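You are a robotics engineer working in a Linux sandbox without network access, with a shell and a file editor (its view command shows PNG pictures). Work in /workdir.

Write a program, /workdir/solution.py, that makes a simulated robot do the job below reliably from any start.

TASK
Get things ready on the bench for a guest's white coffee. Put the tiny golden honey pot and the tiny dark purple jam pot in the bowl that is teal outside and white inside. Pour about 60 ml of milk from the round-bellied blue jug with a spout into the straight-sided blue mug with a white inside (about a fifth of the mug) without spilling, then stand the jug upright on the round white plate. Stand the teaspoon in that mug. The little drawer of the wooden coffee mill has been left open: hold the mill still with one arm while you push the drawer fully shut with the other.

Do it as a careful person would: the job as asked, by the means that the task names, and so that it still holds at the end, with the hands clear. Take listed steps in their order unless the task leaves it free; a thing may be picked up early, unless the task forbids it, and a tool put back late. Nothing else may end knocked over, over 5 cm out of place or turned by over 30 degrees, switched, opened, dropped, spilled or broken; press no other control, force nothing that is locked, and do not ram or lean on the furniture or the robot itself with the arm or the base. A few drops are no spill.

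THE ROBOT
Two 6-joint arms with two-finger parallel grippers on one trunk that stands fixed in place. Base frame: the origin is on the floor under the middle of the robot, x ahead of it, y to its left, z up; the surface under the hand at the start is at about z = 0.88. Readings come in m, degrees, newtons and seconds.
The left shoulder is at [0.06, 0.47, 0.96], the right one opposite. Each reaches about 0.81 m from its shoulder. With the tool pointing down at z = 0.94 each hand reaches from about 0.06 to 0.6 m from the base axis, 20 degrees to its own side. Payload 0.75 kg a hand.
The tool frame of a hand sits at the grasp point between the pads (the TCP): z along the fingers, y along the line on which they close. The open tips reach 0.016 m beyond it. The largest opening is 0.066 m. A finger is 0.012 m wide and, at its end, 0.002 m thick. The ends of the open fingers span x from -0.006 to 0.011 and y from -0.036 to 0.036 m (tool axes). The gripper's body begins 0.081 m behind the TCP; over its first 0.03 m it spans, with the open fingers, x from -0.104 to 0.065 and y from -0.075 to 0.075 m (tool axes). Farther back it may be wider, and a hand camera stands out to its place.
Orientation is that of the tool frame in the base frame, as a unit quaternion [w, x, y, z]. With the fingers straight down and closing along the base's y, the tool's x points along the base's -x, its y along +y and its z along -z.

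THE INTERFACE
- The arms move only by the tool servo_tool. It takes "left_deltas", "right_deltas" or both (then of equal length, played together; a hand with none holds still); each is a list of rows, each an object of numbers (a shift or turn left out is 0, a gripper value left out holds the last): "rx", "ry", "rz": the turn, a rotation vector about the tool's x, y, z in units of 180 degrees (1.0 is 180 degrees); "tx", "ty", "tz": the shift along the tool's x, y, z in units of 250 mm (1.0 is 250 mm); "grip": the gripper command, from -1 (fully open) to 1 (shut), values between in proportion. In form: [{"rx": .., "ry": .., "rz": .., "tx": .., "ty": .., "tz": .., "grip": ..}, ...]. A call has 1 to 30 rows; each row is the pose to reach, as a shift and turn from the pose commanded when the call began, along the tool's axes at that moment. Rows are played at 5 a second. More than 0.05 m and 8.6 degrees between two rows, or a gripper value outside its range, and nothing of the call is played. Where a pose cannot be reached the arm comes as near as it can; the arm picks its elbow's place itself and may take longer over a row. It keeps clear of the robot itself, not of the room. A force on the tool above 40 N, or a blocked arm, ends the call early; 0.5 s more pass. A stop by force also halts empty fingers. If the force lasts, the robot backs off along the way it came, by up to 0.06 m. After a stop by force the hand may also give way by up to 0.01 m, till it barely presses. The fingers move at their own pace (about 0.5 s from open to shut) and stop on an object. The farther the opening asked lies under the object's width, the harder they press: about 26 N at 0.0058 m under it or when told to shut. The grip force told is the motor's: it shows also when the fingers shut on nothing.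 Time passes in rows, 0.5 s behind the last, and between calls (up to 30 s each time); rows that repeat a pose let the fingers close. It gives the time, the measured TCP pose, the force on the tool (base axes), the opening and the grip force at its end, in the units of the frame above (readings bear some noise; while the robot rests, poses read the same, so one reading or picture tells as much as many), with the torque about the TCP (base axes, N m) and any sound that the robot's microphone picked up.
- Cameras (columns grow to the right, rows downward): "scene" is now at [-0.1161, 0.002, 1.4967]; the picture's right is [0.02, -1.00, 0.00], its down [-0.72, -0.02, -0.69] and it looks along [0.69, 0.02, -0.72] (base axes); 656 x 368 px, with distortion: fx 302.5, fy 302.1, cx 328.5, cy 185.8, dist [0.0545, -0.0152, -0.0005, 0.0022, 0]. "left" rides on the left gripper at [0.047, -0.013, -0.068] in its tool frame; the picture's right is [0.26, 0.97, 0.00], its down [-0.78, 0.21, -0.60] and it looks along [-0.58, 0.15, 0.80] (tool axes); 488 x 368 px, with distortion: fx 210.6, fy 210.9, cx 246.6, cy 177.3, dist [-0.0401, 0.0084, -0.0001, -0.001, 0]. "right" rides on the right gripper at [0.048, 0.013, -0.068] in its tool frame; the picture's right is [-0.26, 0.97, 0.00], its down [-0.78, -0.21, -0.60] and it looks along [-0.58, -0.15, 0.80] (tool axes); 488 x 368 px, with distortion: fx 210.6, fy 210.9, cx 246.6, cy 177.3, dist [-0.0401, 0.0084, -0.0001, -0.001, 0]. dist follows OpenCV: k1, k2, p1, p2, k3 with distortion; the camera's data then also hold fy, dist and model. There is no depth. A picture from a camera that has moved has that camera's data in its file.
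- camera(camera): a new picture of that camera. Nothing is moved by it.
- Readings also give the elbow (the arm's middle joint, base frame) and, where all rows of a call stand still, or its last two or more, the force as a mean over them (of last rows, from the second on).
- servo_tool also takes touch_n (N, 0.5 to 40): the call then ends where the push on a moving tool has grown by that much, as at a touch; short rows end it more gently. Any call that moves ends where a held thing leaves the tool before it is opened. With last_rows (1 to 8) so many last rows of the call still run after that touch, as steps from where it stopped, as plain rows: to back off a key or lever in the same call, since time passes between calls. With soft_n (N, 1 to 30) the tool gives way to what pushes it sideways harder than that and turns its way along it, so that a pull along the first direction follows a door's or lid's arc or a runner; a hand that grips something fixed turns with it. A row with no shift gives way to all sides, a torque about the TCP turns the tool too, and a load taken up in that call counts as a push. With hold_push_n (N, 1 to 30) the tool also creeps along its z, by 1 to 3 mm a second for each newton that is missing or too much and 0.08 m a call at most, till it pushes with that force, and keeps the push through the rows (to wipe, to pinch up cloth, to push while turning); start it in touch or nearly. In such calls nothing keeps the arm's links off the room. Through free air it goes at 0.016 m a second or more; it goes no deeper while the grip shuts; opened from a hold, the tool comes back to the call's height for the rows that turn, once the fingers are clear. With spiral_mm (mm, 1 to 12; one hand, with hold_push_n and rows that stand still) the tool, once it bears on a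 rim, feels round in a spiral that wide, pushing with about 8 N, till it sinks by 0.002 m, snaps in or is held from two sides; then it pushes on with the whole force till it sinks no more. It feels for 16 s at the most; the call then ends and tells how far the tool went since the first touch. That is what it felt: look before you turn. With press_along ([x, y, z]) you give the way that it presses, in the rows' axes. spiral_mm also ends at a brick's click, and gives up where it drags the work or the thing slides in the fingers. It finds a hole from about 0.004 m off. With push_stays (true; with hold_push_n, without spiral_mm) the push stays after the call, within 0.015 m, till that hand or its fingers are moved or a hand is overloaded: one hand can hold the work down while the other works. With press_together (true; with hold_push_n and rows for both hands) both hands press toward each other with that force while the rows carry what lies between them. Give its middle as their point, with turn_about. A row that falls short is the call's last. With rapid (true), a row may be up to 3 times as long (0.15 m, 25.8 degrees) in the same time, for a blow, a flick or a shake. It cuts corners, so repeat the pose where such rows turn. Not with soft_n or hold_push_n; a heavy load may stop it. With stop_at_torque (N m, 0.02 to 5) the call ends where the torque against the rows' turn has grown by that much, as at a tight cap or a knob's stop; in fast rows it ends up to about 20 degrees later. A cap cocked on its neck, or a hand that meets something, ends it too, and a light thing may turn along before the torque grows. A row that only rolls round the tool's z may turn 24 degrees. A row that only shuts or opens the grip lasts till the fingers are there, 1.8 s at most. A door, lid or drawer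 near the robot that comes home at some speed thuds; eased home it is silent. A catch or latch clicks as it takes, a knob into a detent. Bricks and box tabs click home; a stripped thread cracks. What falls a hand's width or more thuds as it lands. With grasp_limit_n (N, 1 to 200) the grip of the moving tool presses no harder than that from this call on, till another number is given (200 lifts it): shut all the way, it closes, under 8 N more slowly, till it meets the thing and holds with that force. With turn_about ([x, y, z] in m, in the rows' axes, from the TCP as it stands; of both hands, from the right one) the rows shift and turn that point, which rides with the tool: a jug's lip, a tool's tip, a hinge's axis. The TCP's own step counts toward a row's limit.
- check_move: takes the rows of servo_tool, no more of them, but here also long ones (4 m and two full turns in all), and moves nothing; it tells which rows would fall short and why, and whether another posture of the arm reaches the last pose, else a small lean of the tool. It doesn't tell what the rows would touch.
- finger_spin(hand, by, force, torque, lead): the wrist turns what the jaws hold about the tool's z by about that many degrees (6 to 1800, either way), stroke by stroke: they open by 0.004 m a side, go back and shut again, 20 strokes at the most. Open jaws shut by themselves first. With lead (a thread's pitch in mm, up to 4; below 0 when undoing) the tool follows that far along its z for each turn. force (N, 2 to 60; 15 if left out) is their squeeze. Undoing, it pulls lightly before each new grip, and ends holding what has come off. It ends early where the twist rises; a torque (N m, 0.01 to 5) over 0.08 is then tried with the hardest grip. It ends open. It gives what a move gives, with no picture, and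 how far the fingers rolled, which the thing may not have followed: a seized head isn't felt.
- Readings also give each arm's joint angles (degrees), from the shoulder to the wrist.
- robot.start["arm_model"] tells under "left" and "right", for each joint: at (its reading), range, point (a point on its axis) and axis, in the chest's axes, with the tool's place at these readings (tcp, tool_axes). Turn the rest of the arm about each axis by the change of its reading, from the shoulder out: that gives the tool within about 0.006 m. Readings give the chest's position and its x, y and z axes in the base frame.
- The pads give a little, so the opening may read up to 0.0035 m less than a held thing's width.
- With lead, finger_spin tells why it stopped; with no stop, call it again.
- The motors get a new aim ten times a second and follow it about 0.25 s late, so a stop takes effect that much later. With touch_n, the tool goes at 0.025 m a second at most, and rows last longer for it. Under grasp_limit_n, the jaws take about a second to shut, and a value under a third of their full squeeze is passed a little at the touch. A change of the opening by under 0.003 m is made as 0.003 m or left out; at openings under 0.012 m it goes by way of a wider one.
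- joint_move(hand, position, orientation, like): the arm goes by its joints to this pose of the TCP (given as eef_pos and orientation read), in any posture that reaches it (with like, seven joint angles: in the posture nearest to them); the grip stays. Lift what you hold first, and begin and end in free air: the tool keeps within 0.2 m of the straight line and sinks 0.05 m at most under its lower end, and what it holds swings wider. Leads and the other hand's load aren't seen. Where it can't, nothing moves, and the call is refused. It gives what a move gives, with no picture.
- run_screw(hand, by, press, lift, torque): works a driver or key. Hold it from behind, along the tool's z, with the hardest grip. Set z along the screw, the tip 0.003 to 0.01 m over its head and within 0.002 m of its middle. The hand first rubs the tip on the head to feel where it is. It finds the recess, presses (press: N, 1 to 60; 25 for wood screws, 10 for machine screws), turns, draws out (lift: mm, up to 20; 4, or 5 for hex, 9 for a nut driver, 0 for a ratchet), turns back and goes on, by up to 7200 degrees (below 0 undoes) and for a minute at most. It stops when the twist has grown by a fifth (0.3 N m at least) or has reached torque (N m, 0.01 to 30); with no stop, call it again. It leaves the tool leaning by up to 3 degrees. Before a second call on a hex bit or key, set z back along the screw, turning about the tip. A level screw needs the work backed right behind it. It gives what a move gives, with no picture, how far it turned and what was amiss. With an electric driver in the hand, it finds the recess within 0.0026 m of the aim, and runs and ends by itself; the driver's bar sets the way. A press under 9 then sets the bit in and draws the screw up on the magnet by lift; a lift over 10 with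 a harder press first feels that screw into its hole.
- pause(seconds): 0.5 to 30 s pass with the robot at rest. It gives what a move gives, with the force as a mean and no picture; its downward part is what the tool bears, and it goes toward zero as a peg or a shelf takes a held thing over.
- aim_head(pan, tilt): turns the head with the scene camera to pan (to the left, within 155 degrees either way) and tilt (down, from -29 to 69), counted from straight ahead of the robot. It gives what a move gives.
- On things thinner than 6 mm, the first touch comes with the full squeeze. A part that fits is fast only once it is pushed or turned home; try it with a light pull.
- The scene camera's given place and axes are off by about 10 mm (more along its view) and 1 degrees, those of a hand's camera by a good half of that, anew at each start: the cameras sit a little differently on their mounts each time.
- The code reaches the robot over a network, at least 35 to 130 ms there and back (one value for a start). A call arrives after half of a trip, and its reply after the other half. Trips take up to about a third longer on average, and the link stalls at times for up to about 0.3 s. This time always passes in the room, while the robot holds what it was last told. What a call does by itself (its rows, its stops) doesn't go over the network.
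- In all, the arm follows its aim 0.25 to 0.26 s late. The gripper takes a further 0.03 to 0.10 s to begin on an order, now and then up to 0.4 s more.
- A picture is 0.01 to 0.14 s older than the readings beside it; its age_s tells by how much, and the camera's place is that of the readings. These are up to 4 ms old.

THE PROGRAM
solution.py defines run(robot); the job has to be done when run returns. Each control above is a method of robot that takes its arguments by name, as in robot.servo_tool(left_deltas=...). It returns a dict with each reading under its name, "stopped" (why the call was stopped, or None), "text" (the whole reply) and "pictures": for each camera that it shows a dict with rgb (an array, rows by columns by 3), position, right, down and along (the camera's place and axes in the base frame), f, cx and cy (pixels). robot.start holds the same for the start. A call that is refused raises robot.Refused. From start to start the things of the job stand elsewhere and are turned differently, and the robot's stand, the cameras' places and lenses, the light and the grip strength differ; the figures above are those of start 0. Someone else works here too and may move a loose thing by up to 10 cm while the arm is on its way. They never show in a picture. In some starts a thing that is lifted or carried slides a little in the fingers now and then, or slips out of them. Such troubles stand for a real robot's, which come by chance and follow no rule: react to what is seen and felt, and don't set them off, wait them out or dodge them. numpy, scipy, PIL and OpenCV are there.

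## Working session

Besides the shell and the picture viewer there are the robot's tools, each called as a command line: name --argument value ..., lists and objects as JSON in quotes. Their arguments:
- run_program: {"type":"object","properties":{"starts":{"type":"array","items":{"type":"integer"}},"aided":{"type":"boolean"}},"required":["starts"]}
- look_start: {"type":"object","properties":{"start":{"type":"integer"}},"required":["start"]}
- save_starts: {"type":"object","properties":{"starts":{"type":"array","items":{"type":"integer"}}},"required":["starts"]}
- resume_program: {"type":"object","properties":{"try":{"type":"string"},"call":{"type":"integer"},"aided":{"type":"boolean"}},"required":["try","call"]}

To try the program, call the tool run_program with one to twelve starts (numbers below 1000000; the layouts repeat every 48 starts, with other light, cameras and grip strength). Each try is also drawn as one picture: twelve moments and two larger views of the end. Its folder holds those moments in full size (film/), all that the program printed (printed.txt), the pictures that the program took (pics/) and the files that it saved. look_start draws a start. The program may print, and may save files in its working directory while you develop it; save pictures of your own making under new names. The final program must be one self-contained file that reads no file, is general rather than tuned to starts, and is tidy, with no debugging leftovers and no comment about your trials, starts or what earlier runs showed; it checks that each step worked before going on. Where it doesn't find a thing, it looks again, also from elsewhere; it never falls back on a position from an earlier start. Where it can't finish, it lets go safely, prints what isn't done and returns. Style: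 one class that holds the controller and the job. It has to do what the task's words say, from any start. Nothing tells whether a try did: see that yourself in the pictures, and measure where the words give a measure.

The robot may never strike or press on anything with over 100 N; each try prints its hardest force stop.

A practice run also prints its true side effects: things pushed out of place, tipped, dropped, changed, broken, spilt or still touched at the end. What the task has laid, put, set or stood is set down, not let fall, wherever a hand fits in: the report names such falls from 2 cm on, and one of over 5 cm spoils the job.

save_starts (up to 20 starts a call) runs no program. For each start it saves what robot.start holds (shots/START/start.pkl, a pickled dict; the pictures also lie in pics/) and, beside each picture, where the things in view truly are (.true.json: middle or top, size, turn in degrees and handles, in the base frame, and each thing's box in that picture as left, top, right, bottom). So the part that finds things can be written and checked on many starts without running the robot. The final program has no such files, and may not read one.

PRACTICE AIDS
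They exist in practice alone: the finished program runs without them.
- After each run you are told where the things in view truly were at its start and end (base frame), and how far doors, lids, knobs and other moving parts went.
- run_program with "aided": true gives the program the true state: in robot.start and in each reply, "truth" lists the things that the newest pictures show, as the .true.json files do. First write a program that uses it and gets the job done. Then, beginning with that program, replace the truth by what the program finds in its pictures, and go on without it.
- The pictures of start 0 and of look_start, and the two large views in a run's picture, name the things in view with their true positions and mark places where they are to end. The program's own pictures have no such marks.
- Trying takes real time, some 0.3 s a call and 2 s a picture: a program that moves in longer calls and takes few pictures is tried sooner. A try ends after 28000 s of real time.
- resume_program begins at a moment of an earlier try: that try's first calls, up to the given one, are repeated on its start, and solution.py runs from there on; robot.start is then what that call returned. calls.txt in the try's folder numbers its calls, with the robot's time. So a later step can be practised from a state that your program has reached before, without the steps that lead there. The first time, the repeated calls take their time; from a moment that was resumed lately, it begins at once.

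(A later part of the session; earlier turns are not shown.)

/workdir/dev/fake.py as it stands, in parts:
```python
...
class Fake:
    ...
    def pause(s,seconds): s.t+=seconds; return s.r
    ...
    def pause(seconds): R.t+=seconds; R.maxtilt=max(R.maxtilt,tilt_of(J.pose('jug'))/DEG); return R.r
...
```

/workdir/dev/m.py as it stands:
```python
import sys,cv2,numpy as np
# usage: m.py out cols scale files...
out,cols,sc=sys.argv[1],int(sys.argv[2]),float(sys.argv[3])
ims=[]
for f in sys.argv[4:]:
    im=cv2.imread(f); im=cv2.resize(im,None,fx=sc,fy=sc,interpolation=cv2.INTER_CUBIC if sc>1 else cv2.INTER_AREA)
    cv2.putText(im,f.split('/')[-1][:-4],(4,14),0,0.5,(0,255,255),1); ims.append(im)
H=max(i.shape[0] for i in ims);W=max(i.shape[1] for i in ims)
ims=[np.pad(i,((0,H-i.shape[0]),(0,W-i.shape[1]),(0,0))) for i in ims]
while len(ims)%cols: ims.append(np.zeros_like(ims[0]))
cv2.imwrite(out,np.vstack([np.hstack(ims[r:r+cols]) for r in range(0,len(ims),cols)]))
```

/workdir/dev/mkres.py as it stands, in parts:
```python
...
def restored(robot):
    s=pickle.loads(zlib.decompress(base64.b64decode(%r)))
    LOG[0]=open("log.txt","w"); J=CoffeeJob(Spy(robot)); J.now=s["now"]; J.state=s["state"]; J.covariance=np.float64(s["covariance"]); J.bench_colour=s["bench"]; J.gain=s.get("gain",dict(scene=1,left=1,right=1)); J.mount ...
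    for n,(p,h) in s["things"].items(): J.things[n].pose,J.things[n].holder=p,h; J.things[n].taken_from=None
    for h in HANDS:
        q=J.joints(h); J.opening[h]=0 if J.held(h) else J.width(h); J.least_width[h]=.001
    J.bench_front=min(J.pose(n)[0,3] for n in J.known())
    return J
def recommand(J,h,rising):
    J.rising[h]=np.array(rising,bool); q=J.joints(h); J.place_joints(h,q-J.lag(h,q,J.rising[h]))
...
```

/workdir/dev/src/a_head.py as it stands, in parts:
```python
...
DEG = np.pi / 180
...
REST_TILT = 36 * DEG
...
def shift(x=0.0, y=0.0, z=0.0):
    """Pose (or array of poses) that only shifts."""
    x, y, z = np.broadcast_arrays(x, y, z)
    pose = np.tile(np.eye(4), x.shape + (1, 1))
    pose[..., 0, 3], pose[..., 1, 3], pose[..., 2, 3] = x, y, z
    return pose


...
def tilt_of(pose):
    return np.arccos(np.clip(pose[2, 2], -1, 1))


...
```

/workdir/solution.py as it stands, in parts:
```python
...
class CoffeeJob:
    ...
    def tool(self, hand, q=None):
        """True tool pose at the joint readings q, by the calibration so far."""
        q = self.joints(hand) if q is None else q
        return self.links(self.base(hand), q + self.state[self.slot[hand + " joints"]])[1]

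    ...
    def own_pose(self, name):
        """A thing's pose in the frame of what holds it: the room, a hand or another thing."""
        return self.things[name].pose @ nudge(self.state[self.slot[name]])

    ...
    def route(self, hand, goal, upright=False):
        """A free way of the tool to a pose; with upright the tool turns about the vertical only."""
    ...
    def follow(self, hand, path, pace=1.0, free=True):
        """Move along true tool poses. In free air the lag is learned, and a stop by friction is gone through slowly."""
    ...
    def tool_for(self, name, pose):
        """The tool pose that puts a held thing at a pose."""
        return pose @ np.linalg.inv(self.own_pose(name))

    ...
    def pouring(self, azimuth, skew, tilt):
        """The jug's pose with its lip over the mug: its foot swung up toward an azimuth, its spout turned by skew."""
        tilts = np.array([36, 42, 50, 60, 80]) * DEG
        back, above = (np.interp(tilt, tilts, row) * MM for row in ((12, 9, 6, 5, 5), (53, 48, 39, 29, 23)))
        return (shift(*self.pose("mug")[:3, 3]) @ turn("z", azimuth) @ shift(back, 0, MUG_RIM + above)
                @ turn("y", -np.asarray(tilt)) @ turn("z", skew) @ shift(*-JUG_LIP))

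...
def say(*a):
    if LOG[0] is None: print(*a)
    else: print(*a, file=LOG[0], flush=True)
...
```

```bash
cd /workdir/runs/044_start225; python3 ../../dev/m.py /tmp/a.png 3 0.75 ov_034_right.jpg ov_035_right.jpg ov_036_right.jpg ov_037_right.jpg ov_038_right.jpg ov_039_scene.jpg; grep -n "STEP pour" -A45 log.txt | cut -c1-220; sed -n 60,85p calls.txt | cut -c1-200
```

```text
92: t=55.0 STEP pour the milk
93-  [31] t=55.0 cpu=7 scene bowl:0.48 jug:0.89 mill:0.88 mug:0.95 plate:0.87 spoon:0.88 
94-      #53 servo l n=8 t=57.6 p=[0.2666, 0.3495, 1.1736] w=0.054 g=0.0 F=[1.2, -2.3, -9.2] q=[19, -30, 98, 14, 96, -42] 
95-    settle left [-1.1  1.   1.2] [[-0.0, -0.1, 0.2, 0.2, -0.2, 0.2], [0.1, -0.7, 0.5, 0.1, -0.3, 0.1]]
96-      #54 servo l n=1 t=58.6 p=[0.2663, 0.35, 1.1746] w=0.0659 g=0.1 F=[1.2, 0.1, -9.9] q=[19, -30, 98, 14, 96, -42] 
97- t=58.6 prospects [0.0113 0.0131 0.0117]
98- t=58.6 handle grasps [0.0109 0.0128 0.0115]
99-      #55 servo r n=19 t=63.1 p=[0.2641, -0.0658, 1.0073] w=0.03 g=0.1 F=[-5.0, -16.4, -4.2] q=[71, 11, 89, -19, 70, -112] 
100-    settle right [-1.8  0.2  0.1] [[0.2, -0.1, 0.0, 0.0, 0.0, 0.0], [0.0, 0.0, 0.1, 0.0, 0.1, 0.3]]
101-  [32] t=63.1 cpu=7 right jug:0.97 spoon:0.88 
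102-      #57 servo r n=1 t=64.2 p=[0.2592, -0.0671, 1.006] w=0.03 g=0.0 F=[6.2, 18.4, 4.7] q=[71, 10, 90, -19, 68, -113] 
103-    settle right [1.  0.3 0.9] [[0.0, -0.1, -0.5, 0.2, 0.0, 0.0], [0.0, 0.2, 0.1, 0.0, 0.5, -0.1]]
104-      #58 servo r n=3 t=65.4 p=[0.2706, -0.065, 0.9734] w=0.03 g=0.1 F=[0.0, 3.9, 7.3] q=[70, 12, 94, -20, 62, -112] 
105-      #59 servo r n=1 t=66.2 p=[0.2711, -0.0646, 0.9743] w=0.03 g=0.1 F=[-4.2, -15.7, -4.7] q=[70, 12, 94, -20, 63, -112] 
106-    settle right [ 1.2 -0.2 -0.7] [[-0.1, -0.0, -0.1, 0.2, -0.2, 0.2], [-0.1, 0.2, 0.1, -0.1, 0.0, -0.4]]
107-  [33] t=66.2 cpu=7 right jug:0.97 spoon:0.91 
108-      #61 servo r n=2 t=67.6 p=[0.279, -0.0625, 0.9479] w=0.03 g=0.1 F=[-0.4, 3.2, 7.2] q=[69, 14, 95, -20, 58, -112] 
109-      #62 servo r n=1 t=68.4 p=[0.2824, -0.0631, 0.9451] w=0.03 g=0.0 F=[0.6, 1.0, 5.9] q=[68, 15, 95, -20, 58, -112] 
110-      #63 servo r n=1 t=69.5 p=[0.281, -0.0626, 0.9499] w=0.03 g=0.0 F=[1.8, 3.3, -7.6] q=[69, 14, 95, -20, 59, -111] 
111-      #64 servo r n=1 t=70.2 p=[0.2793, -0.0619, 0.9468] w=0.03 g=0.1 F=[-0.3, 3.2, 6.4] q=[69, 14, 96, -20, 58, -111] 
112-    settle right [-1.6  0.4 -0.2] [[0.1, -0.3, 0.6, 0.2, 0.4, 0.2], [0.0, -0.0, -0.1, -0.1, -0.4, 0.1]]
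113-  [34] t=70.2 cpu=7 right jug:0.93 spoon:0.98 
114-    settle right [-1.8  0.1  0.3] [[0.1, -0.3, 0.6, 0.2, 0.4, 0.2], [0.0, -0.0, -0.1, -0.1, -0.4, 0.1]]
115-      #66 servo r n=1 t=71.4 p=[0.2794, -0.062, 0.9455] w=0.0061 g=29.9 F=[0.5, 6.2, 11.1] q=[69, 15, 96, -20, 58, -111] 
116- t=71.4 gripped jug 0.0061 29.9
117-      #67 servo r n=3 t=72.7 p=[0.279, -0.0631, 0.967] w=0.0061 g=29.3 F=[-0.2, -0.1, -12.8] q=[69, 14, 93, -19, 62, -113] 
118-  [35] t=72.7 cpu=7 right jug:0.99 spoon:0.95 
119- t=72.7 pour plan 0.0059 [160.   8.] [ 0.405 -0.085  1.106]
120-      #69 servo r n=14 t=76.6 p=[0.3026, -0.1571, 1.051] w=0.0109 g=29.5 F=[15.1, 15.4, 3.6] q=[45, 7, 84, 14, 90, -120] 
121-    settle right [ 1.7 -1.5  6.2] [[0.1, -0.3, -0.4, -0.3, 0.2, 0.1], [-0.0, 0.5, 0.3, -0.1, 0.5, 0.2]]
122-  [36] t=76.6 cpu=8 right drawer:1.00 
123-      #71 servo r n=14 t=80.4 p=[0.3904, -0.3512, 1.0445] w=0.0109 g=30.5 F=[0.6, 1.4, 5.6] q=[27, -13, 110, -14, 66, -132] 
124-    settle right [ 0.3  0.4 -6.3] [[0.1, 0.2, 0.1, -0.3, 0.2, 0.1], [-0.2, 0.5, 0.3, 0.2, -0.1, -0.4]]
125-  [37] t=80.4 cpu=8 right drawer:0.78 mill:1.00 mug:0.97 plate:0.93 
126-      #73 servo r n=1 t=81.4 p=[0.3923, -0.3537, 1.0515] w=0.0109 g=30.3 F=[1.4, 1.7, -12.8] q=[27, -13, 109, -14, 66, -132] 
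127-    settle right [1.3 0.3 2.5] [[0.1, 0.2, 0.1, -0.3, 0.3, -0.1], [-0.2, 0.5, -0.1, 0.1, -0.1, -0.4]]
128-      #74 servo r n=3 t=82.7 p=[0.3904, -0.3556, 1.0145] w=0.0109 g=30.3 F=[0.1, -0.2, 4.8] q=[27, -12, 115, -16, 60, -129] 
129-      #75 servo r n=1 t=83.5 p=[0.3898, -0.3518, 1.0096] w=0.0109 g=30.2 F=[-3.2, -1.0, 1.9] q=[27, -12, 116, -14, 59, -130] 
130-      #76 servo r n=1 t=84.4 p=[0.3912, -0.3521, 1.011] w=0.0109 g=30.5 F=[1.6, 0.0, -11.7] q=[27, -12, 115, -15, 59, -130] 
131-    settle right [-0.1  1.8 -0.8] [[0.2, -0.0, 0.2, 0.6, 0.3, 0.1], [-0.3, 0.6, -0.1, 0.1, 0.2, -0.6]]
132-  [38] t=84.4 cpu=8 right mug:0.96 plate:0.98 GONE jug
133-      #78 servo r n=1 t=85.4 p=[0.3912, -0.3514, 1.0154] w=0.0109 g=29.9 F=[14.8, 6.7, 0.0] q=[27, -12, 115, -15, 59, -130] 
134-      #79 servo r n=1 t=86.2 p=[0.3902, -0.3528, 1.0131] w=0.0109 g=30.3 F=[2.5, -1.3, 3.3] q=[27, -12, 115, -16, 60, -129] 
135-    settle right [0.2 0.5 1.2] [[0.4, -0.1, -0.1, 0.6, 0.2, 0.6], [-0.1, 0.4, -0.1, -0.1, 0.2, -0.6]]
136-      #80 servo r n=3 t=87.5 p=[0.393, -0.3511, 1.0032] w=0.0107 g=29.7 F=[4.0, 4.6, 14.2] q=[27, -12, 117, -16, 56, -129] 
137- t=87.5 set down jug [4.7 3.  7.8] [-0.02 -0.    1.  ]
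60 66.3 s camera
61 67.6 s servo_tool
62 68.4 s servo_tool
63 69.5 s servo_tool
64 70.2 s servo_tool
65 70.3 s camera
66 71.4 s servo_tool
67 72.7 s servo_tool
68 72.8 s camera
69 76.6 s servo_tool
70 76.7 s camera
71 80.4 s servo_tool
72 80.5 s camera
73 81.4 s servo_tool
74 82.7 s servo_tool
75 83.5 s servo_tool
76 84.4 s servo_tool
77 84.5 s camera
78 85.4 s servo_tool
79 86.2 s servo_tool
80 87.5 s servo_tool
81 88.5 s servo_tool
82 90.5 s servo_tool
83 94.5 s servo_tool
84 95.5 s servo_tool
85 95.6 s camera
```

View /tmp/a.png

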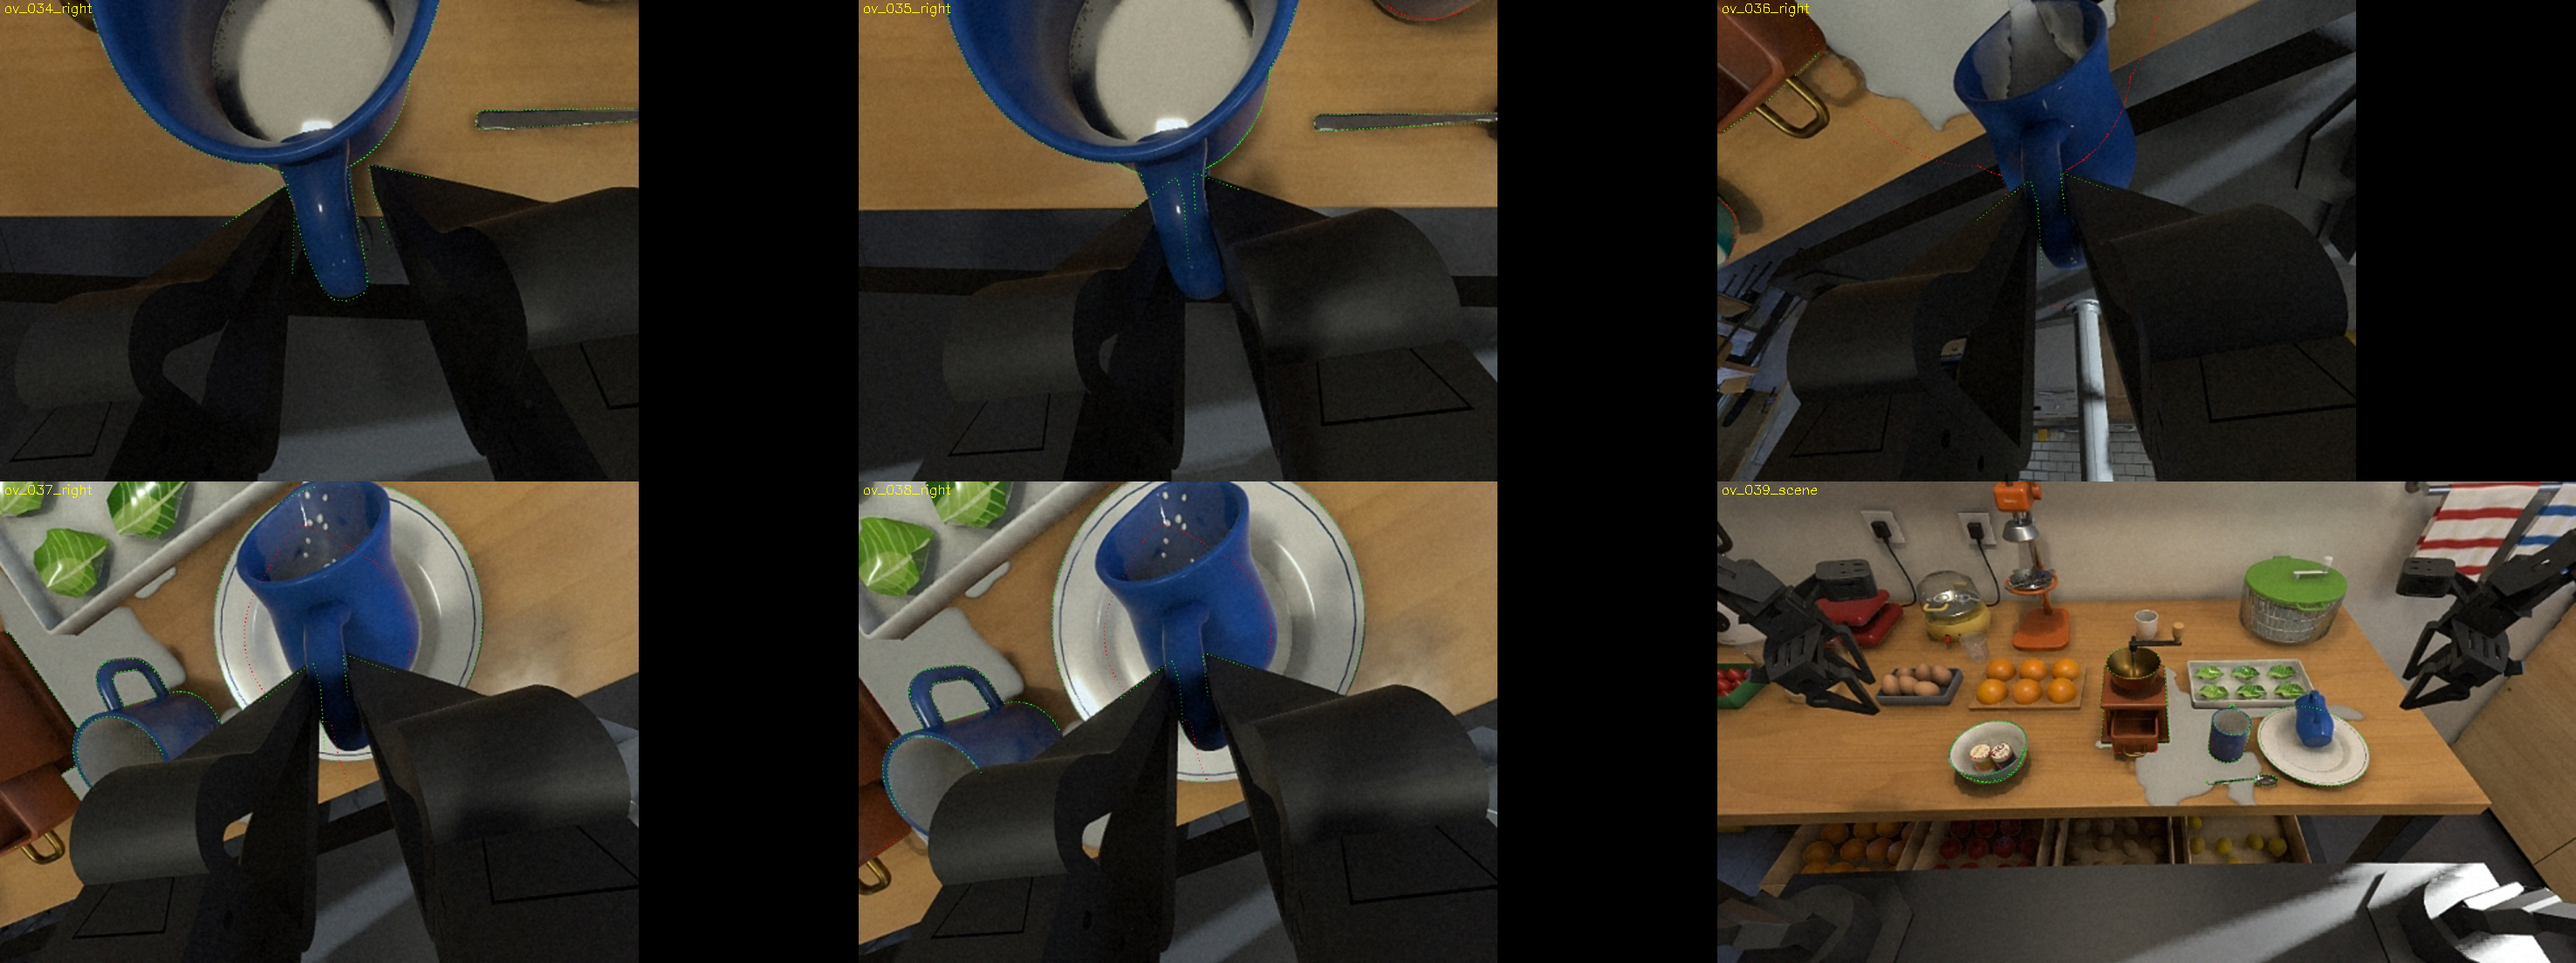

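```bash
cd /workdir/dev; cat src/d_motion.py
```

```text
    # ------------------------------------------------------------------ clearance

    def arm_balls(self, hand, q, width, load=None):
        """Centres and radii of balls that cover an arm; those of its load and its fingers come first."""
        base = self.base(hand)
        elbow, tool = self.links(base, q + self.state[self.slot[hand + " joints"]])
        carried, own = (self.things[load[0]].balls, load[1]) if load else (np.zeros((0, 4)), np.eye(4))
        finger = FINGER_BALLS + (0, width / 2, 0, 0)
        balls = np.r_[finger, finger * (1, -1, 1, 1), HAND_BALLS]
        along = np.arange(6)[:, None] / 6
        upper = base[:3, 3] + (elbow[..., None, :3, 3] - base[:3, 3]) * along[2:]
        centres = [moved(tool @ own, carried[:, :3]), moved(tool, balls[:, :3]), moved(elbow, along * (0, 0, FOREARM)), upper]
        return np.concatenate(centres, -2), np.r_[carried[:, 3], balls[:, 3], LINK_RADII]

    def distance(self, points, names, clutter=True):
        """Distance from points to the named things and to the clutter on the bench."""
        result = np.full(points.shape[:-1], 1.0, np.float32)
        points = points.astype(np.float32)
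        if clutter and self.clutter is not None:
            cells = np.clip(np.int32((points[..., :2] - self.clutter.origin) / self.clutter.cell + 0.5),
                            0, np.array(self.clutter.gap.shape) - 1)
            gap = self.clutter.gap[cells[..., 0], cells[..., 1]]
            result = np.hypot(gap, np.maximum(points[..., 2] - BENCH - self.clutter.height, 0))
        for name in names:
            pose = self.pose(name).astype(np.float32)
            local = (points - pose[:3, 3]) @ pose[:3, :3]
            close = np.abs(local).max(-1) < (0.32 if name == "mill" else 0.19)
            x, y, z = local[close].T
            for cx, cy, hx, hy, rounding, low, high, wall in self.things[name].solids.astype(np.float32):
                side = np.hypot(np.maximum(np.abs(x - cx) - hx, 0), np.maximum(np.abs(y - cy) - hy, 0)) - rounding
                side = np.maximum(side, -side - wall) if wall else side
                rise = np.maximum(low - z, z - high)
                gap = np.hypot(np.maximum(side, 0), np.maximum(rise, 0)) + np.minimum(np.maximum(side, rise), 0)
                result[close] = np.minimum(result[close], gap)
        return result

    def map_clutter(self, view):
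        """Mark the parts of the bench on which something other than the things of the job lies."""
        cell, origin = 0.005, np.array([0.1, -0.8])
        xs, ys = origin[0] + cell * np.arange(150), origin[1] + cell * np.arange(320)
        places = np.c_[grid(xs, ys).T, np.full(len(xs) * len(ys), BENCH + 0.02)]
        pixels = self.project(view, places).reshape(len(xs), len(ys), 2)
        explained = cv2.dilate(np.uint8(self.ranges(view, self.known()) < 9), np.ones((9, 9))) > 0
        odd = self.sample(np.float32((view.maps["bench"] < 0.3) & ~explained & ~self.screen(view)), pixels) > 0.5
        self.bench_front = min([self.bench_front] + [self.pose(name)[0, 3] for name in self.known()
                                                     if self.things[name].holder is None])
        odd[xs < self.bench_front] = False
        odd = cv2.morphologyEx(np.uint8(odd), cv2.MORPH_OPEN, np.ones((4, 4)))
        self.clutter = Record(origin=origin, cell=cell, height=0.055,
                              gap=cv2.distanceTransform(1 - odd, cv2.DIST_L2, 5) * cell - 0.002)
        self.debug("clutter")

    def clearance(self, hand, poses, opening, load=None, near=(), later=()):
        """The smallest gap round an arm at each tool pose; a joint near its stop counts as a small gap.

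        load is a held thing's name with its pose in the tool frame. The fingers and the load may
        touch what is named in near, which may include "bench". later holds tool poses at
        which the other arm is going to be, if not where it is.
        """
        q = self.solve(hand, poses)
        reached = ~np.isnan(q[..., 0])
        result, q = np.full(reached.shape, -1.0), q[reached]
        if not len(q):
            return result
        load = load and (load[0], np.broadcast_to(load[1], poses.shape)[reached])
        centres, radii = self.arm_balls(hand, q, opening, load)
        count = len(radii) - len(HAND_BALLS) - len(LINK_RADII)
        names = [name for name in self.known()
                 if self.things[name].holder not in HANDS and (load is None or name != load[0])]
        gaps = np.c_[self.distance(centres[:, :count], [name for name in names if name not in near]),
                     self.distance(centres[:, count:], names)]
        above = centres[..., 2] - BENCH
        above[:, :count] += "bench" in near
        gaps = np.minimum(gaps, above) - radii
        other = HANDS[hand == "left"]
        for posture in self.solve(other, later) if len(later) else [self.joints(other)]:
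            for centre, radius in zip(*self.arm_balls(other, posture, self.width(other), self.load(other))):
                if np.linalg.norm(centres[:, -12] - centre, axis=-1).min() < 0.45:
                    gaps = np.minimum(gaps, np.linalg.norm(centres - centre, axis=-1) - radii - radius - 0.015)
        stops = np.minimum(q - JOINT_LOW, JOINT_HIGH - q) * (0.1, 0.1, 0.06, 0.1, 0.14, 0.1)
        result[reached] = np.minimum(gaps.min(-1), stops.min(-1))
        return result

    def load(self, hand):
        name = self.held(hand)
        return name and (name, self.own_pose(name))

    # ------------------------------------------------------------------ moving

    @staticmethod
    def line(start, goal, step=0.01):
        """Tool poses along the straight way, without its start."""
        length, angle = apart(start, goal)
        count = int(max(length, 0.16 * angle) / step) + 1
        shares = np.arange(1, count + 1)[:, None] / count
        poses = shift(*(start[:3, 3] + shares * (goal - start)[:3, 3]).T)
        swing = Rotation.from_matrix(goal[:3, :3] @ start[:3, :3].T).as_rotvec()
        poses[:, :3, :3] = Rotation.from_rotvec(shares * swing).as_matrix() @ start[:3, :3]
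        return poses

    def route(self, hand, goal, upright=False):
        """A free way of the tool to a pose; with upright the tool turns about the vertical only."""
        start, load = self.tool(hand, np.clip(self.joints(hand), JOINT_LOW + DEG, JOINT_HIGH - DEG)), self.load(hand)
        opening = max(self.width(hand), self.opening[hand])
        ends = np.array([start, goal])
        end_gaps = self.clearance(hand, ends, opening, load)

        def passable(poses, margin):
            away = np.linalg.norm(poses[:, None, :3, 3] - ends[:, :3, 3], axis=-1)
            needed = np.minimum((end_gaps - 0.003 + 0.2 * away).min(1), margin)
            return self.clearance(hand, poses, opening, load) > np.maximum(needed, -0.03)

        def leg(first, last):
            """The straight way, or where the joints can't follow that, the way on which they turn evenly."""
            poses = self.line(first, last)
            q = self.solve(hand, np.r_[first[None], poses])
            if np.abs(np.diff(q, axis=0)).max() < 25 * DEG:
                return poses
            if not upright and not np.isnan(q[[0, -1]]).any():
                return self.tool(hand, np.linspace(q[0], q[-1], int(np.abs(q[-1] - q[0]).max() / (2 * DEG)) + 2)[1:])

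        nodes = np.array([start, goal, shift(z=0.06) @ start, shift(z=0.06) @ goal])
        for margin, count, scatter in ((0.025, 60, 1.0), (0.022, 300, 1.4), (0.018, 600, 1.8), (0.013, 800, 2.0),
                                       (0.008, 800, 2.5)):
            straight = self.line(start, goal, 0.003)
            picks = self.random.integers(len(straight), size=count)
            extra = straight[picks]
            swings = self.random.normal(size=(count, 3)) * scatter * ((0, 0, 0.5) if upright else (0.25, 0.25, 0.5))
            swings[:, 2] += 2 * np.pi * picks / len(straight) * self.random.choice((-1, 0, 0, 1), count) * (scatter > 1)
            extra[:, :3, :3] = Rotation.from_rotvec(swings).as_matrix() @ extra[:, :3, :3]
            extra[:, :3, 3] += self.random.normal(size=(count, 3)) * scatter * 0.05 + (0, 0, 0.04 * scatter)
            extra[:, :2, 3] += (SHOULDER[hand] - extra[:, :3, 3])[:, :2] * self.random.random((count, 1)) * 0.1 * scatter
            nodes = np.concatenate([nodes, extra[passable(extra, margin) & (extra[:, 0, 3] > 0.16)]])
            lengths, angles = apart(nodes[:, None], nodes[None])
            q = self.solve(hand, nodes)
            strokes = np.nan_to_num(np.abs(q[:, None] - q).max(-1), nan=9.0)
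            costs = np.maximum(lengths, 0.3 * angles) + 0.05 * strokes + 0.02
            costs[(strokes > 150 * DEG) | (angles > 170 * DEG)] = np.inf if upright else 3.0
            cleared = {}
            for _ in range(200):
                totals, before = dijkstra(costs, indices=1, return_predecessors=True)
                if np.isinf(totals[0]):
                    break
                path, node = [], 0
                while node != 1:
                    edge = (node, before[node])
                    if edge not in cleared:
                        poses = leg(*nodes[list(edge)])
                        if poses is None or not passable(poses, margin).all():
                            costs[edge] = costs[edge[::-1]] = np.inf
                            break
                        cleared[edge] = poses
                    path.append(cleared[edge])
                    node = edge[1]
                else:
                    return np.concatenate(path)
        raise RuntimeError(f"the {hand} arm has no free way")

    def lag(self, hand, q, rising):
        """How far from their command friction and weight leave the joints, by the way they last turned."""
        elbow, tool = self.links(np.eye(4), q)
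        lever = np.hypot(*(tool @ shift(z=-0.12))[:2, 3]) + 0.6 * np.hypot(*elbow[:2, 3])
        usual = np.where(rising, (-0.22, 0.15, 0, -0.22, -0.22, -0.22), (0.22, 0.5 + 3.5 * lever, 0.8, 0.22, 0.22, 0.22))
        return usual * DEG + np.where(rising, *self.trim[hand])

    def place_joints(self, hand, q):
        """Go to joint angles by the robot's own joint move, which also sets the command anew."""
        pose = self.read_tool(hand, q)
        self.now = self.robot.joint_move(
            hand=hand, position=pose[:3, 3].tolist(),
            orientation=np.roll(Rotation.from_matrix(pose[:3, :3]).as_quat(), 1).tolist(),
            like=np.insert(q * SENSE[hand] / DEG, 2, 0).tolist())
        self.command[hand] = self.joints(hand) if self.now["stopped"] else q

    def play(self, hand, commands):
        """Send joint commands as rows of tool poses; after a stop the arm is left at ease where it is."""
        for part in np.split(commands, range(30, len(commands), 30)):
            steps = np.linalg.inv(self.read_tool(hand, self.command[hand])) @ self.read_tool(hand, part)
            values = np.c_[steps[:, :3, 3] / 0.25, Rotation.from_matrix(steps[:, :3, :3]).as_rotvec() / np.pi,
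                           np.full(len(part), 1 - 2 * self.opening[hand] / OPEN)]
            rows = [dict(zip(("tx", "ty", "tz", "rx", "ry", "rz", "grip"), row)) for row in values.tolist()]
            self.now = self.robot.servo_tool(**{hand + "_deltas": rows})
            self.command[hand], stopped = part[-1], self.now["stopped"]
            if stopped:
                q = self.joints(hand)
                self.place_joints(hand, q - (self.lag(hand, q, True) + self.lag(hand, q, False)) / 2)
                raise RuntimeError(f"the {hand} arm was {stopped.split(';')[0]}")

    def take_turns(self, start, wanted):
        """Joint angles along a way on which a stretched arm never lifts its shoulder while its elbow bends.

        With a heavy load, the friction of that move reads as a force that stops the arm.
        """
        steps, nod = [start], 0.15 * DEG
        for i, q in enumerate(wanted):
            change = q - steps[-1]
            if steps[-1][2] > self.stretched or change[1] > 0 or change[2] < -nod:
                steps.append(q)
            elif np.abs(change).max() > 2 * DEG or i == len(wanted) - 1:
                for goal in np.linspace(steps[-1], q, int(change[2] / (3.5 * DEG)) + 2)[1:]:
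                    lifted = goal - nod * np.eye(6)[1]
                    lifted[2] = min(steps[-1][2], goal[2]) - nod
                    steps += [lifted, lifted, goal, goal]
        return np.array(steps[1:])

    def lead(self, hand, wanted, pace):
        """Move through joint angles, leading each joint by its lag."""
        if self.held(hand) == "jug":
            wanted = self.take_turns(self.joints(hand), wanted)
        commands, rising, anchor = [self.command[hand]], self.rising[hand], self.joints(hand)
        for q in wanted:
            moving = np.abs(q - anchor) > 0.1 * DEG
            rising, anchor = np.where(moving, q > anchor, rising), np.where(moving, q, anchor)
            commands.append(q - self.lag(hand, q, rising))
        commands = np.array(commands)
        given, true = self.read_tool(hand, commands), self.tool(hand, np.r_[self.joints(hand)[None], wanted])
        strokes = np.abs(np.diff(commands, axis=0)).max(1)
        efforts = [strokes / (13 * DEG), 1.5 * (strokes == 0)]
        for poses, share in ((given, 1.0), (true, pace)):
            lengths, angles = apart(poses[1:], poses[:-1])
            efforts += [lengths / (0.045 * share), angles / (7.8 * DEG * share)]
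        efforts = np.r_[0, np.cumsum(np.max(efforts, 0) + 1e-6)]
        marks = np.linspace(0, efforts[-1], int(efforts[-1]) + 2)[1:]
        if len(marks) > 3:
            marks = np.r_[0.4 * marks[0], marks[:-1], 0.3 * marks[-2] + 0.7 * marks[-1], marks[-1]]
        self.rising[hand] = rising
        self.play(hand, np.array([np.interp(marks, efforts, joint) for joint in commands.T]).T)

    def follow(self, hand, path, pace=1.0, free=True):
        """Move along true tool poses. In free air the lag is learned, and a stop by friction is gone through slowly."""
        wanted = self.solve(hand, path)
        if np.isnan(wanted).any():
            raise RuntimeError(f"the {hand} arm does not reach")
        for stops in range(3):
            try:
                self.lead(hand, wanted, pace / (1 + stops))
                break
            except RuntimeError as trouble:
                if stops == 2 or not free or "force" not in str(trouble) or self.joints(hand)[2] > 50 * DEG:
                    raise
                self.stretched = 52 * DEG
                wanted = wanted[np.abs(wanted - self.joints(hand)).max(1).argmin():]
        if free:
            rising, misses = self.rising[hand], np.clip(self.joints(hand) - wanted[-1], -1.5 * DEG, 1.5 * DEG)
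            self.trim[hand] = np.clip(self.trim[hand] + [misses * rising, misses * ~rising], -3.5 * DEG, 3.5 * DEG)

    def settle(self, hand, goal, tolerance):
        """Take out what is left between the tool and its goal, unless the bench holds the fingertips up."""
        tolerance += 0.0015 * ramp(self.joints(hand)[2], 60 * DEG, 35 * DEG)
        for _ in range(3):
            tool = self.tool(hand)
            if self.now[hand + "_ft_force"][2] > 14 and (tool @ shift(*TIP))[2, 3] < BENCH + 0.008:
                goal = shift(z=max(tool[2, 3] - goal[2, 3], 0)) @ goal
            length, angle = apart(tool, goal)
            if max(length, 0.08 * angle) < tolerance:
                break
            self.follow(hand, goal[None])
        self.debug("settle", hand, ((self.tool(hand) - goal)[:3, 3] / MM).round(1), (self.trim[hand] / DEG).round(1).tolist())

    def slide(self, hand, goal, pace, free=True):
        """Move straight toward a tool pose."""
        self.follow(hand, self.line(self.tool(hand), goal, 0.003), pace, free)

    def reach(self, hand, goal, tolerance=0.0015):
        self.slide(hand, goal, 0.4)
        self.settle(hand, goal, tolerance)

    def withdraw(self, hand):
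        """Draw the fingers back along themselves, as far as the arm can."""
        path = self.tool(hand) @ shift(z=-np.arange(1, 15) * 0.005)
        path = path[np.cumsum(np.isnan(self.solve(hand, path)[:, 0])) == 0]
        if len(path):
            self.follow(hand, path, 0.4, free=False)

    def travel(self, hand, goal, tolerance=0.008):
        """Move to a tool pose by a free way; the jug tips no more than it does at the ends, and goes gently."""
        load = self.held(hand)
        self.follow(hand, self.route(hand, goal, upright=load == "jug"), {None: 1.0, "jug": 0.5}.get(load, 0.75))
        self.settle(hand, goal, tolerance)

    def grip(self, hand, opening):
        self.opening[hand] = opening
        self.play(hand, self.command[hand][None])

    @staticmethod
    def lookout(hand, closer=0.0):
        """Where a hand waits: out of the head's sight, with its camera on the middle of the bench."""
        side = 1 if hand == "left" else -1
        return shift(0.27, (0.36 - closer) * side, BENCH + 0.29) @ pointing((150 * closer - 62) * DEG * side, 18 * DEG)

    def park(self, hand, closer=0.0):
        """Go to the lookout; a hand with the jug goes near it and keeps the jug upright."""
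        goal, load = self.lookout(hand, closer), self.load(hand)
        if load and load[0] == "jug":
            goals = self.tool_for("jug", shift(0.3, goal[1, 3], BENCH + 0.1) @ turn("z", np.arange(12) * 30 * DEG))
            goal = goals[self.merit(hand, goals, self.clearance(hand, goals, self.width(hand), load)).argmax()]
        if apart(self.tool(hand), goal)[0] > 0.05:
            self.travel(hand, goal, 0.05)
        if not load and self.opening[hand] < OPEN:
            self.grip(hand, OPEN)
```

```bash
cd /workdir/dev; cat mkres.py; echo ------; cat x_slip.py; echo -----; cat dbg.py | head -90; grep -n "JUG" src/a_head.py
```

```text
# mkres.py run snap-index experiment.py : builds solution.py = sol + embedded snapshot + experiment
import sys,pickle,base64,subprocess,zlib
S=pickle.load(open(f'/workdir/runs/{sys.argv[1]}/snap.pkl','rb')); k=int(sys.argv[2])
s=[x for x in S if x['i']==k][0]; s=dict(s); s['mount']={x['camera']:x['given'] for x in S if x['camera']!='scene'}
print('call',s['n'],'time',s['now']['time'])
pre='''
import base64,zlib
def restored(robot):
    s=pickle.loads(zlib.decompress(base64.b64decode(%r)))
    LOG[0]=open("log.txt","w"); J=CoffeeJob(Spy(robot)); J.now=s["now"]; J.state=s["state"]; J.covariance=np.float64(s["covariance"]); J.bench_colour=s["bench"]; J.gain=s.get("gain",dict(scene=1,left=1,right=1)); J.mount=s["mount"]; J.uncalibrated=set()
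    for n,(p,h) in s["things"].items(): J.things[n].pose,J.things[n].holder=p,h; J.things[n].taken_from=None
    for h in HANDS:
        q=J.joints(h); J.opening[h]=0 if J.held(h) else J.width(h); J.least_width[h]=.001
    J.bench_front=min(J.pose(n)[0,3] for n in J.known())
    return J
def recommand(J,h,rising):
    J.rising[h]=np.array(rising,bool); q=J.joints(h); J.place_joints(h,q-J.lag(h,q,J.rising[h]))
''' % base64.b64encode(zlib.compress(pickle.dumps(s)))
open('/tmp/x.py','w').write(pre+open(sys.argv[3]).read()); subprocess.run(['python3','/workdir/dev/build.py','/tmp/x.py'])
------
LEAN,L,ZC=55,22,79
def run(robot):
    J=restored(robot); h="right"
    def show(tag):
        r=J.now; T=[t for t in robot.camera(camera=h).get("truth",[]) if "jug" in t["name"]]
        own=None
        if T: own=((np.linalg.inv(J.tool(h))@shift(*T[0]["centre"]))[:3,3]*1e3).round(1)
        print(tag,r["time"],r[h+"_eef_pos"][2],r[h+"_width"],r.get("stopped"),'rigid',round(tilt_of(J.tool(h)@own0)/DEG),'est',round(tilt_of(J.pose("jug"))/DEG),T and (T[0]["tilt"],own))
    for k in HANDS: recommand(J,k,[0,0,0,1,1,1])
    J.park("left")
    G=fingertips(0,ZC*MM,np.pi,LEAN*DEG,np.pi)@shift(z=L*MM)
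    J.pick(h,"jug",G,Record(opening=OPEN,widths=(0.05,0.0655))); own0=J.own_pose("jug")
    show("picked")
    J.slide(h,shift(z=.08)@J.tool(h),.4); show("high"); J.now=robot.pause(seconds=1); show("high")
    way,post=J.plan_pour(); print(way/DEG)
    J.travel(h,J.tool_for("jug",J.pouring(*way,10*DEG))); show("there")
    for t in (20,30,40,50):
        J.tip_jug(way,t*DEG,.4); show(t); J.look(h)
    for t in (57,64,70):
        J.tip_jug(way,t*DEG,.4); show(t); J.now=robot.pause(seconds=2.5); J.look(h); show(t)
    J.tip_jug(way,20*DEG,.4); J.look(h); show("back")
-----


import time, pickle
np.set_printoptions(suppress=True, linewidth=200)
VERBOSE = {"register", "note", "places", "settle", "clutter", "milk", "shot", "check"}
REC = []
LOG = [None]
def say(*a):
    if LOG[0] is None: print(*a)
    else: print(*a, file=LOG[0], flush=True)
SAVE = [True, 0]
def _overlay(self, view):
    im = cv2.resize(np.ascontiguousarray(view.lens["rgb"][:, :, ::-1]), None, fx=2, fy=2, interpolation=cv2.INTER_CUBIC)
    hulls = self.scenery(view, self.known())
    if view.camera in HANDS: hulls += self.finger_hulls(view, 1) + self.finger_hulls(view, -1)
    idx, pts, px, n = self.outline(view, hulls, self.screen(view, False))
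    for i, p in zip(idx, px):
        im[int(p[1] * 2 + .5):int(p[1] * 2 + 2), int(p[0] * 2 + .5):int(p[0] * 2 + 2)] = (0, 255, 0) if hulls[i].name in view.seen or hulls[i].name == "fingers" else (0, 0, 255)
    return im
def _debug(self, kind, *a):
    if kind not in VERBOSE: return
    if kind == "register":
        view = a[0]; SAVE[1] += 1
        say(f"  [{SAVE[1]}] t={self.now['time']} cpu={time.process_time():.0f} {view.camera}", " ".join(f"{k}:{v:.2f}" for k, v in view.seen.items()), "GONE" if view.gone else "", *view.gone)
        if SAVE[0]: cv2.imwrite(f"ov_{SAVE[1]:03d}_{view.camera}.jpg", _overlay(self, view))
    elif kind == "note": say(f" t={self.now['time']}", *a)
    elif kind == "milk":
        view, level, strength, clear = a
        say(f"  MILK [{SAVE[1]}] level {level/MM:.1f} ml {(level-MUG_FLOOR)*np.pi*MUG_RADIUS**2*1e6:.0f} strength {strength.max():.3f} lowest {6+clear.any(1).argmax()/2} clear {clear[34].mean():.2f} tilt {np.arccos(self.pose('jug')[2,2])/DEG:.1f}")
        REC.append(("milk", view.lens, view.pose, {n: self.pose(n) for n in self.known()}, self.misleading(view, "mug"))); pickle.dump(REC, open("rec.pkl", "wb"))
    elif kind == "shot":
        view = self.view(a[0]); view.seen = {}; SAVE[1] += 1; cv2.imwrite(f"ov_{SAVE[1]:03d}_shot_{a[1]}.jpg", _overlay(self, view))
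        REC.append((a[1], view.lens, view.pose, {n: self.pose(n) for n in self.known()}, self.screen(view))); pickle.dump(REC, open("rec.pkl", "wb"))
    elif kind == "check":
        say(f"  CHECK [{SAVE[1]}] {a[1]} {a[2]:.3f}"); view = a[0]
        REC.append((a[1], view.lens, view.pose, {n: self.pose(n) for n in self.known()}, self.screen(view))); pickle.dump(REC, open("rec.pkl", "wb"))
    elif kind == "places": say("  places", *[f"{n}={(self.pose(n)[:2,3]*1e3).round()}/{heading_of(self.pose(n))/DEG:.0f}" for n in self.known()])
    elif kind == "clutter":
        if SAVE[0]: cv2.imwrite("clutter.png", np.uint8(np.clip(self.clutter.gap * 3000, 0, 255))[::-1, ::-1])
    else: say("   ", kind, *[x.camera if isinstance(x, Record) else x for x in a])
CoffeeJob.debug = _debug

import copy
SNAP = []
_register = CoffeeJob.register
def _snap(self, view, names=None):
    if SAVE[0] and LOG[0] is not None:
        SNAP.append(dict(i=SAVE[1] + 1, n=getattr(self.robot, "n", 0), names=names, state=self.state.copy(), covariance=np.float32(self.covariance), camera=view.camera,
            given=view.given, lens={k: v for k, v in view.lens.items() if k != "rgb"}, bench=dict(self.bench_colour), gain=dict(self.gain),
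            things={n: (t.pose, t.holder) for n, t in self.things.items()}, now={k: v for k, v in self.now.items() if k not in ("pictures", "text", "truth", "arm_model")}))
    return _register(self, view, names)
CoffeeJob.register = _snap

class Spy:
    def __init__(s, robot): s.rb = robot; s.start = robot.start; s.Refused = robot.Refused; s.n = 0; s.watch = None; s.rec = []
    def __getattr__(s, name):
        def call(**k):
            r = getattr(s.rb, name)(**k); s.n += 1; s.rec.append((name, k, r if name != "camera" else dict(r, pictures={c: {a: b for a, b in p.items() if a != "rgb"} for c, p in r["pictures"].items()})))
            if name != "camera":
                h = k.get("hand") or ("left" if "left_deltas" in k else "right")
                odd = [l for l in r["text"].splitlines() if not l.startswith(("time", "left_", "right_", "chest", "head pan")) and "joints allow" not in l and "truth" not in l]
                say(f"      #{s.n} {name[:5]} {h[0]} n={len(k.get(h + '_deltas', []))} t={r['time']} p={r[h + '_eef_pos']} w={r[h + '_width']} g={r[h + '_gripper_force']} F={r[h + '_ft_force']} q={np.delete(r[h + '_joint angles'], 2).round().astype(int).tolist()}", r["stopped"] or "", *odd)
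            if name != "camera" and "truth" in s.start and s.watch:
                T = s.rb.camera(camera="scene").get("truth", [])
                say("        TRUE", *[f"{t['name'][-6:]} {t.get('centre')} y{t.get('yaw')} t{t.get('tilt')}" if "now" not in t else f"{t['name'][-6:]} {t['now']}" for t in T if s.watch in t["name"]])
            return r
        return call

def run(robot):
    LOG[0] = open("log.txt", "w")
    try: CoffeeJob(Spy(robot)).run()
    finally: pickle.dump(SNAP, open("snap.pkl", "wb"))
40:JUG_WALL = [(25, 0), (30, 8), (33.4, 20), (36.7, 33), (36.5, 46), (33.2, 60), (30.6, 70),
42:JUG_LIP, JUG_LOOP, JUG_DANGLE = np.array([[-0.039, 0.0, 0.1], [0.048, 0.0, 0.05], [0.03, 0.0, -0.052]])
153:    jug = rings(JUG_WALL)
```

```bash
cd /workdir/dev; cp ../solution.py /workdir/dev/sol_044.py; cat > x_swing2.py <<'EOF'
def run(robot):
    J=restored(robot); h="right"
    own0=J.own_pose("jug"); k=[0]
    def show(tag):
        r=J.now; c=robot.camera(camera=h); T=[t for t in c.get("truth",[]) if "jug" in t["name"]]
        k[0]+=1; cv2.imwrite(f"p{k[0]:02d}.jpg",c["pictures"][h]["rgb"][:,:,::-1])
        own=None
        if T: own=((np.linalg.inv(J.tool(h))@shift(*T[0]["centre"]))[:3,3]*1e3).round(1)
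        say(tag,r["time"],r[h+"_eef_pos"],r[h+"_width"],r.get("stopped"),'rigid',round(tilt_of(J.tool(h)@own0)/DEG),T and (T[0]["tilt"],own))
    show("start")
    recommand(J,"right",[1,0,0,1,1,0]); show("rec")
    way=np.array([160,8])*DEG
    path=J.route(h,J.tool_for("jug",J.pouring(*way,REST_TILT)),upright=True)
    for part in np.array_split(path,12):
        J.follow(h,part,.5); show("part")
    for i in range(3):
        J.now=robot.pause(seconds=1.5); show("pause")
EOF
python3 mkres.py 044_start225 35 x_swing2.py; sed -n 1,140p src/a_head.py
```

```text
call 68 time 72.7
"""Get the bench ready for a guest's white coffee with a two-armed robot.

Every thing of the job is a small 3-D model. Its outline is fitted to the pictures, and one
Kalman filter holds the things' poses together with the errors of the cameras and the arms.
Grasps and paths are chosen by inverse kinematics and a clearance check on those models.
Lengths are in metres and angles in radians unless a name or a comment says otherwise.
"""
from itertools import product
from types import SimpleNamespace as Record

import cv2
import numpy as np
from scipy.sparse.csgraph import dijkstra
from scipy.spatial.transform import Rotation

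MM = 0.001
DEG = np.pi / 180
BENCH = 0.88
HANDS = ("left", "right")

# The arms. Joint angles are kept in the right arm's sense of turning.
SHOULDER = {"left": np.array([0.06, 0.47, 0.96]), "right": np.array([0.06, -0.47, 0.96])}
SENSE = {"left": np.array([-1, 1, 1, -1, 1, -1]), "right": np.ones(6)}
UPPER_ARM, ELBOW_SET, FOREARM, HAND = 0.30585, 11.23 * DEG, 0.3, 0.2
JOINT_LOW = np.array([-170, -100, 18, -168, 12, -171]) * DEG
JOINT_HIGH = np.array([170, 67, 172, 168, 123, 171]) * DEG
OPEN = 0.066
TIP = np.array([0.0025, 0.0, 0.016])

# Balls (x, y, z, radius in mm, tool frame) that cover a finger from its pad, and the hand;
# radii of balls along the forearm from the elbow, and along the upper arm.
FINGER_BALLS = np.array([[2.5, 1, 11, 5], [2.5, 3, 1, 7], [2, 6, -14, 10], [2, 10, -34, 15],
                         [0, 13, -60, 22]]) * MM
HAND_BALLS = np.array([[0, y, -103, 27] for y in (-52, -26, 0, 26, 52)]
                      + [[47, 0, -76, 26], [42, 0, -102, 24], [-82, 0, -108, 30], [-45, 0, -110, 22],
                         [0, 0, -140, 38], [0, 0, -172, 36], [0, 0, -200, 42]]) * MM
LINK_RADII = np.array([60, 50, 40, 32, 32, 38, 35, 35, 40, 55]) * MM

# Outer radius over height (mm) of the round things.
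JUG_WALL = [(25, 0), (30, 8), (33.4, 20), (36.7, 33), (36.5, 46), (33.2, 60), (30.6, 70),
            (28.8, 80), (29.6, 90), (30.6, 100)]
JUG_LIP, JUG_LOOP, JUG_DANGLE = np.array([[-0.039, 0.0, 0.1], [0.048, 0.0, 0.05], [0.03, 0.0, -0.052]])
MUG_RADIUS, MUG_FLOOR, MUG_RIM = 0.0333, 0.006, 0.088
HOPPER_RADIUS, HOPPER_RIM = 0.053, 0.165
MILL_CORNER, MILL_LID, DRAWER_FRONT, DRAWER_TRAVEL = 0.084, 0.104, 0.063, 0.076
BOWL_FLOOR, PLATE_FLOOR = 0.009, 0.005
SPOON_TIP = np.array([0.0227, 0.0, 0.0104])
MILK_ML = 60
REST_TILT = 36 * DEG
ROOM = 0.014


def ramp(x, zero, one):
    return np.clip((x - zero) / (one - zero), 0, 1)


def shift(x=0.0, y=0.0, z=0.0):
    """Pose (or array of poses) that only shifts."""
    x, y, z = np.broadcast_arrays(x, y, z)
    pose = np.tile(np.eye(4), x.shape + (1, 1))
    pose[..., 0, 3], pose[..., 1, 3], pose[..., 2, 3] = x, y, z
    return pose


def turn(axis, angle):
    """Pose (or array of poses) that only turns, about "x", "y" or "z"."""
    i, j = {"x": (1, 2), "y": (2, 0), "z": (0, 1)}[axis]
    pose = np.tile(np.eye(4), np.shape(angle) + (1, 1))
    pose[..., i, i] = pose[..., j, j] = np.cos(angle)
    pose[..., j, i] = np.sin(angle)
    pose[..., i, j] = -np.sin(angle)
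    return pose


def nudge(vector):
    """Pose from a shift and a rotation vector."""
    pose = np.eye(4)
    pose[:3, :3] = cv2.Rodrigues(np.array(vector[3:6], float))[0]
    pose[:3, 3] = vector[:3]
    return pose


def pointing(heading, lean, roll=0.0):
    """Tool that leans from straight down toward a heading; it closes level at roll 0 and pi."""
    return turn("z", heading) @ turn("y", np.pi - np.asarray(lean)) @ turn("z", roll)


def fingertips(x, z, heading, lean, roll):
    """Tool that points so, with the middle of its fingertips at x and z."""
    return shift(x, 0.0, z) @ pointing(heading, lean, roll) @ shift(*-TIP)


def moved(pose, points):
    return points @ np.swapaxes(pose[..., :3, :3], -1, -2) + pose[..., None, :3, 3]


def heading_of(pose):
    return np.arctan2(pose[..., 1, 0] - pose[..., 0, 1], pose[..., 0, 0] + pose[..., 1, 1])


def apart(a, b):
    """Distance and angle between poses."""
    cosine = (np.einsum("...ij,...ij->...", a[..., :3, :3], b[..., :3, :3]) - 1) / 2
    return np.linalg.norm(a[..., :3, 3] - b[..., :3, 3], axis=-1), np.arccos(np.clip(cosine, -1, 1))


def tilt_of(pose):
    return np.arccos(np.clip(pose[2, 2], -1, 1))


def grid(*axes):
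    """All combinations of the axes' values, as one flat array for each axis."""
    return np.array(list(product(*axes)), float).T


def ring(radius, z, count=32):
    angle = np.arange(count) * 2 * np.pi / count
    return np.c_[radius * np.cos(angle), radius * np.sin(angle), np.full(count, z)]


def lathe(colour, rings):
    return [(colour, np.r_[low, high]) for low, high in zip(rings, rings[1:])]


def block(colour, xs, ys, zs):
    return [(colour, np.array(list(product(xs, ys, zs)), float))]


def tube(colour, path, radius):
    ball = np.r_[ring(0.7, -0.7, 8), ring(1, 0, 8), ring(0.7, 0.7, 8), [[0, 0, 1], [0, 0, -1]]]
    return lathe(colour, [ball * radius + point for point in path])


def thing_models():
    """The things of the job, in mm, with their feet at z = 0.

    pieces: convex, coloured point sets in drawing order ("any" hides and has no colour).
    solids: upright rounded boxes (x, y, half x, half y, rounding, bottom, top, wall if hollow).
    balls: balls (x, y, z, radius) that cover the thing while it is carried.
    blob: colour, height and radius of the patch by which the thing is first spotted.
```

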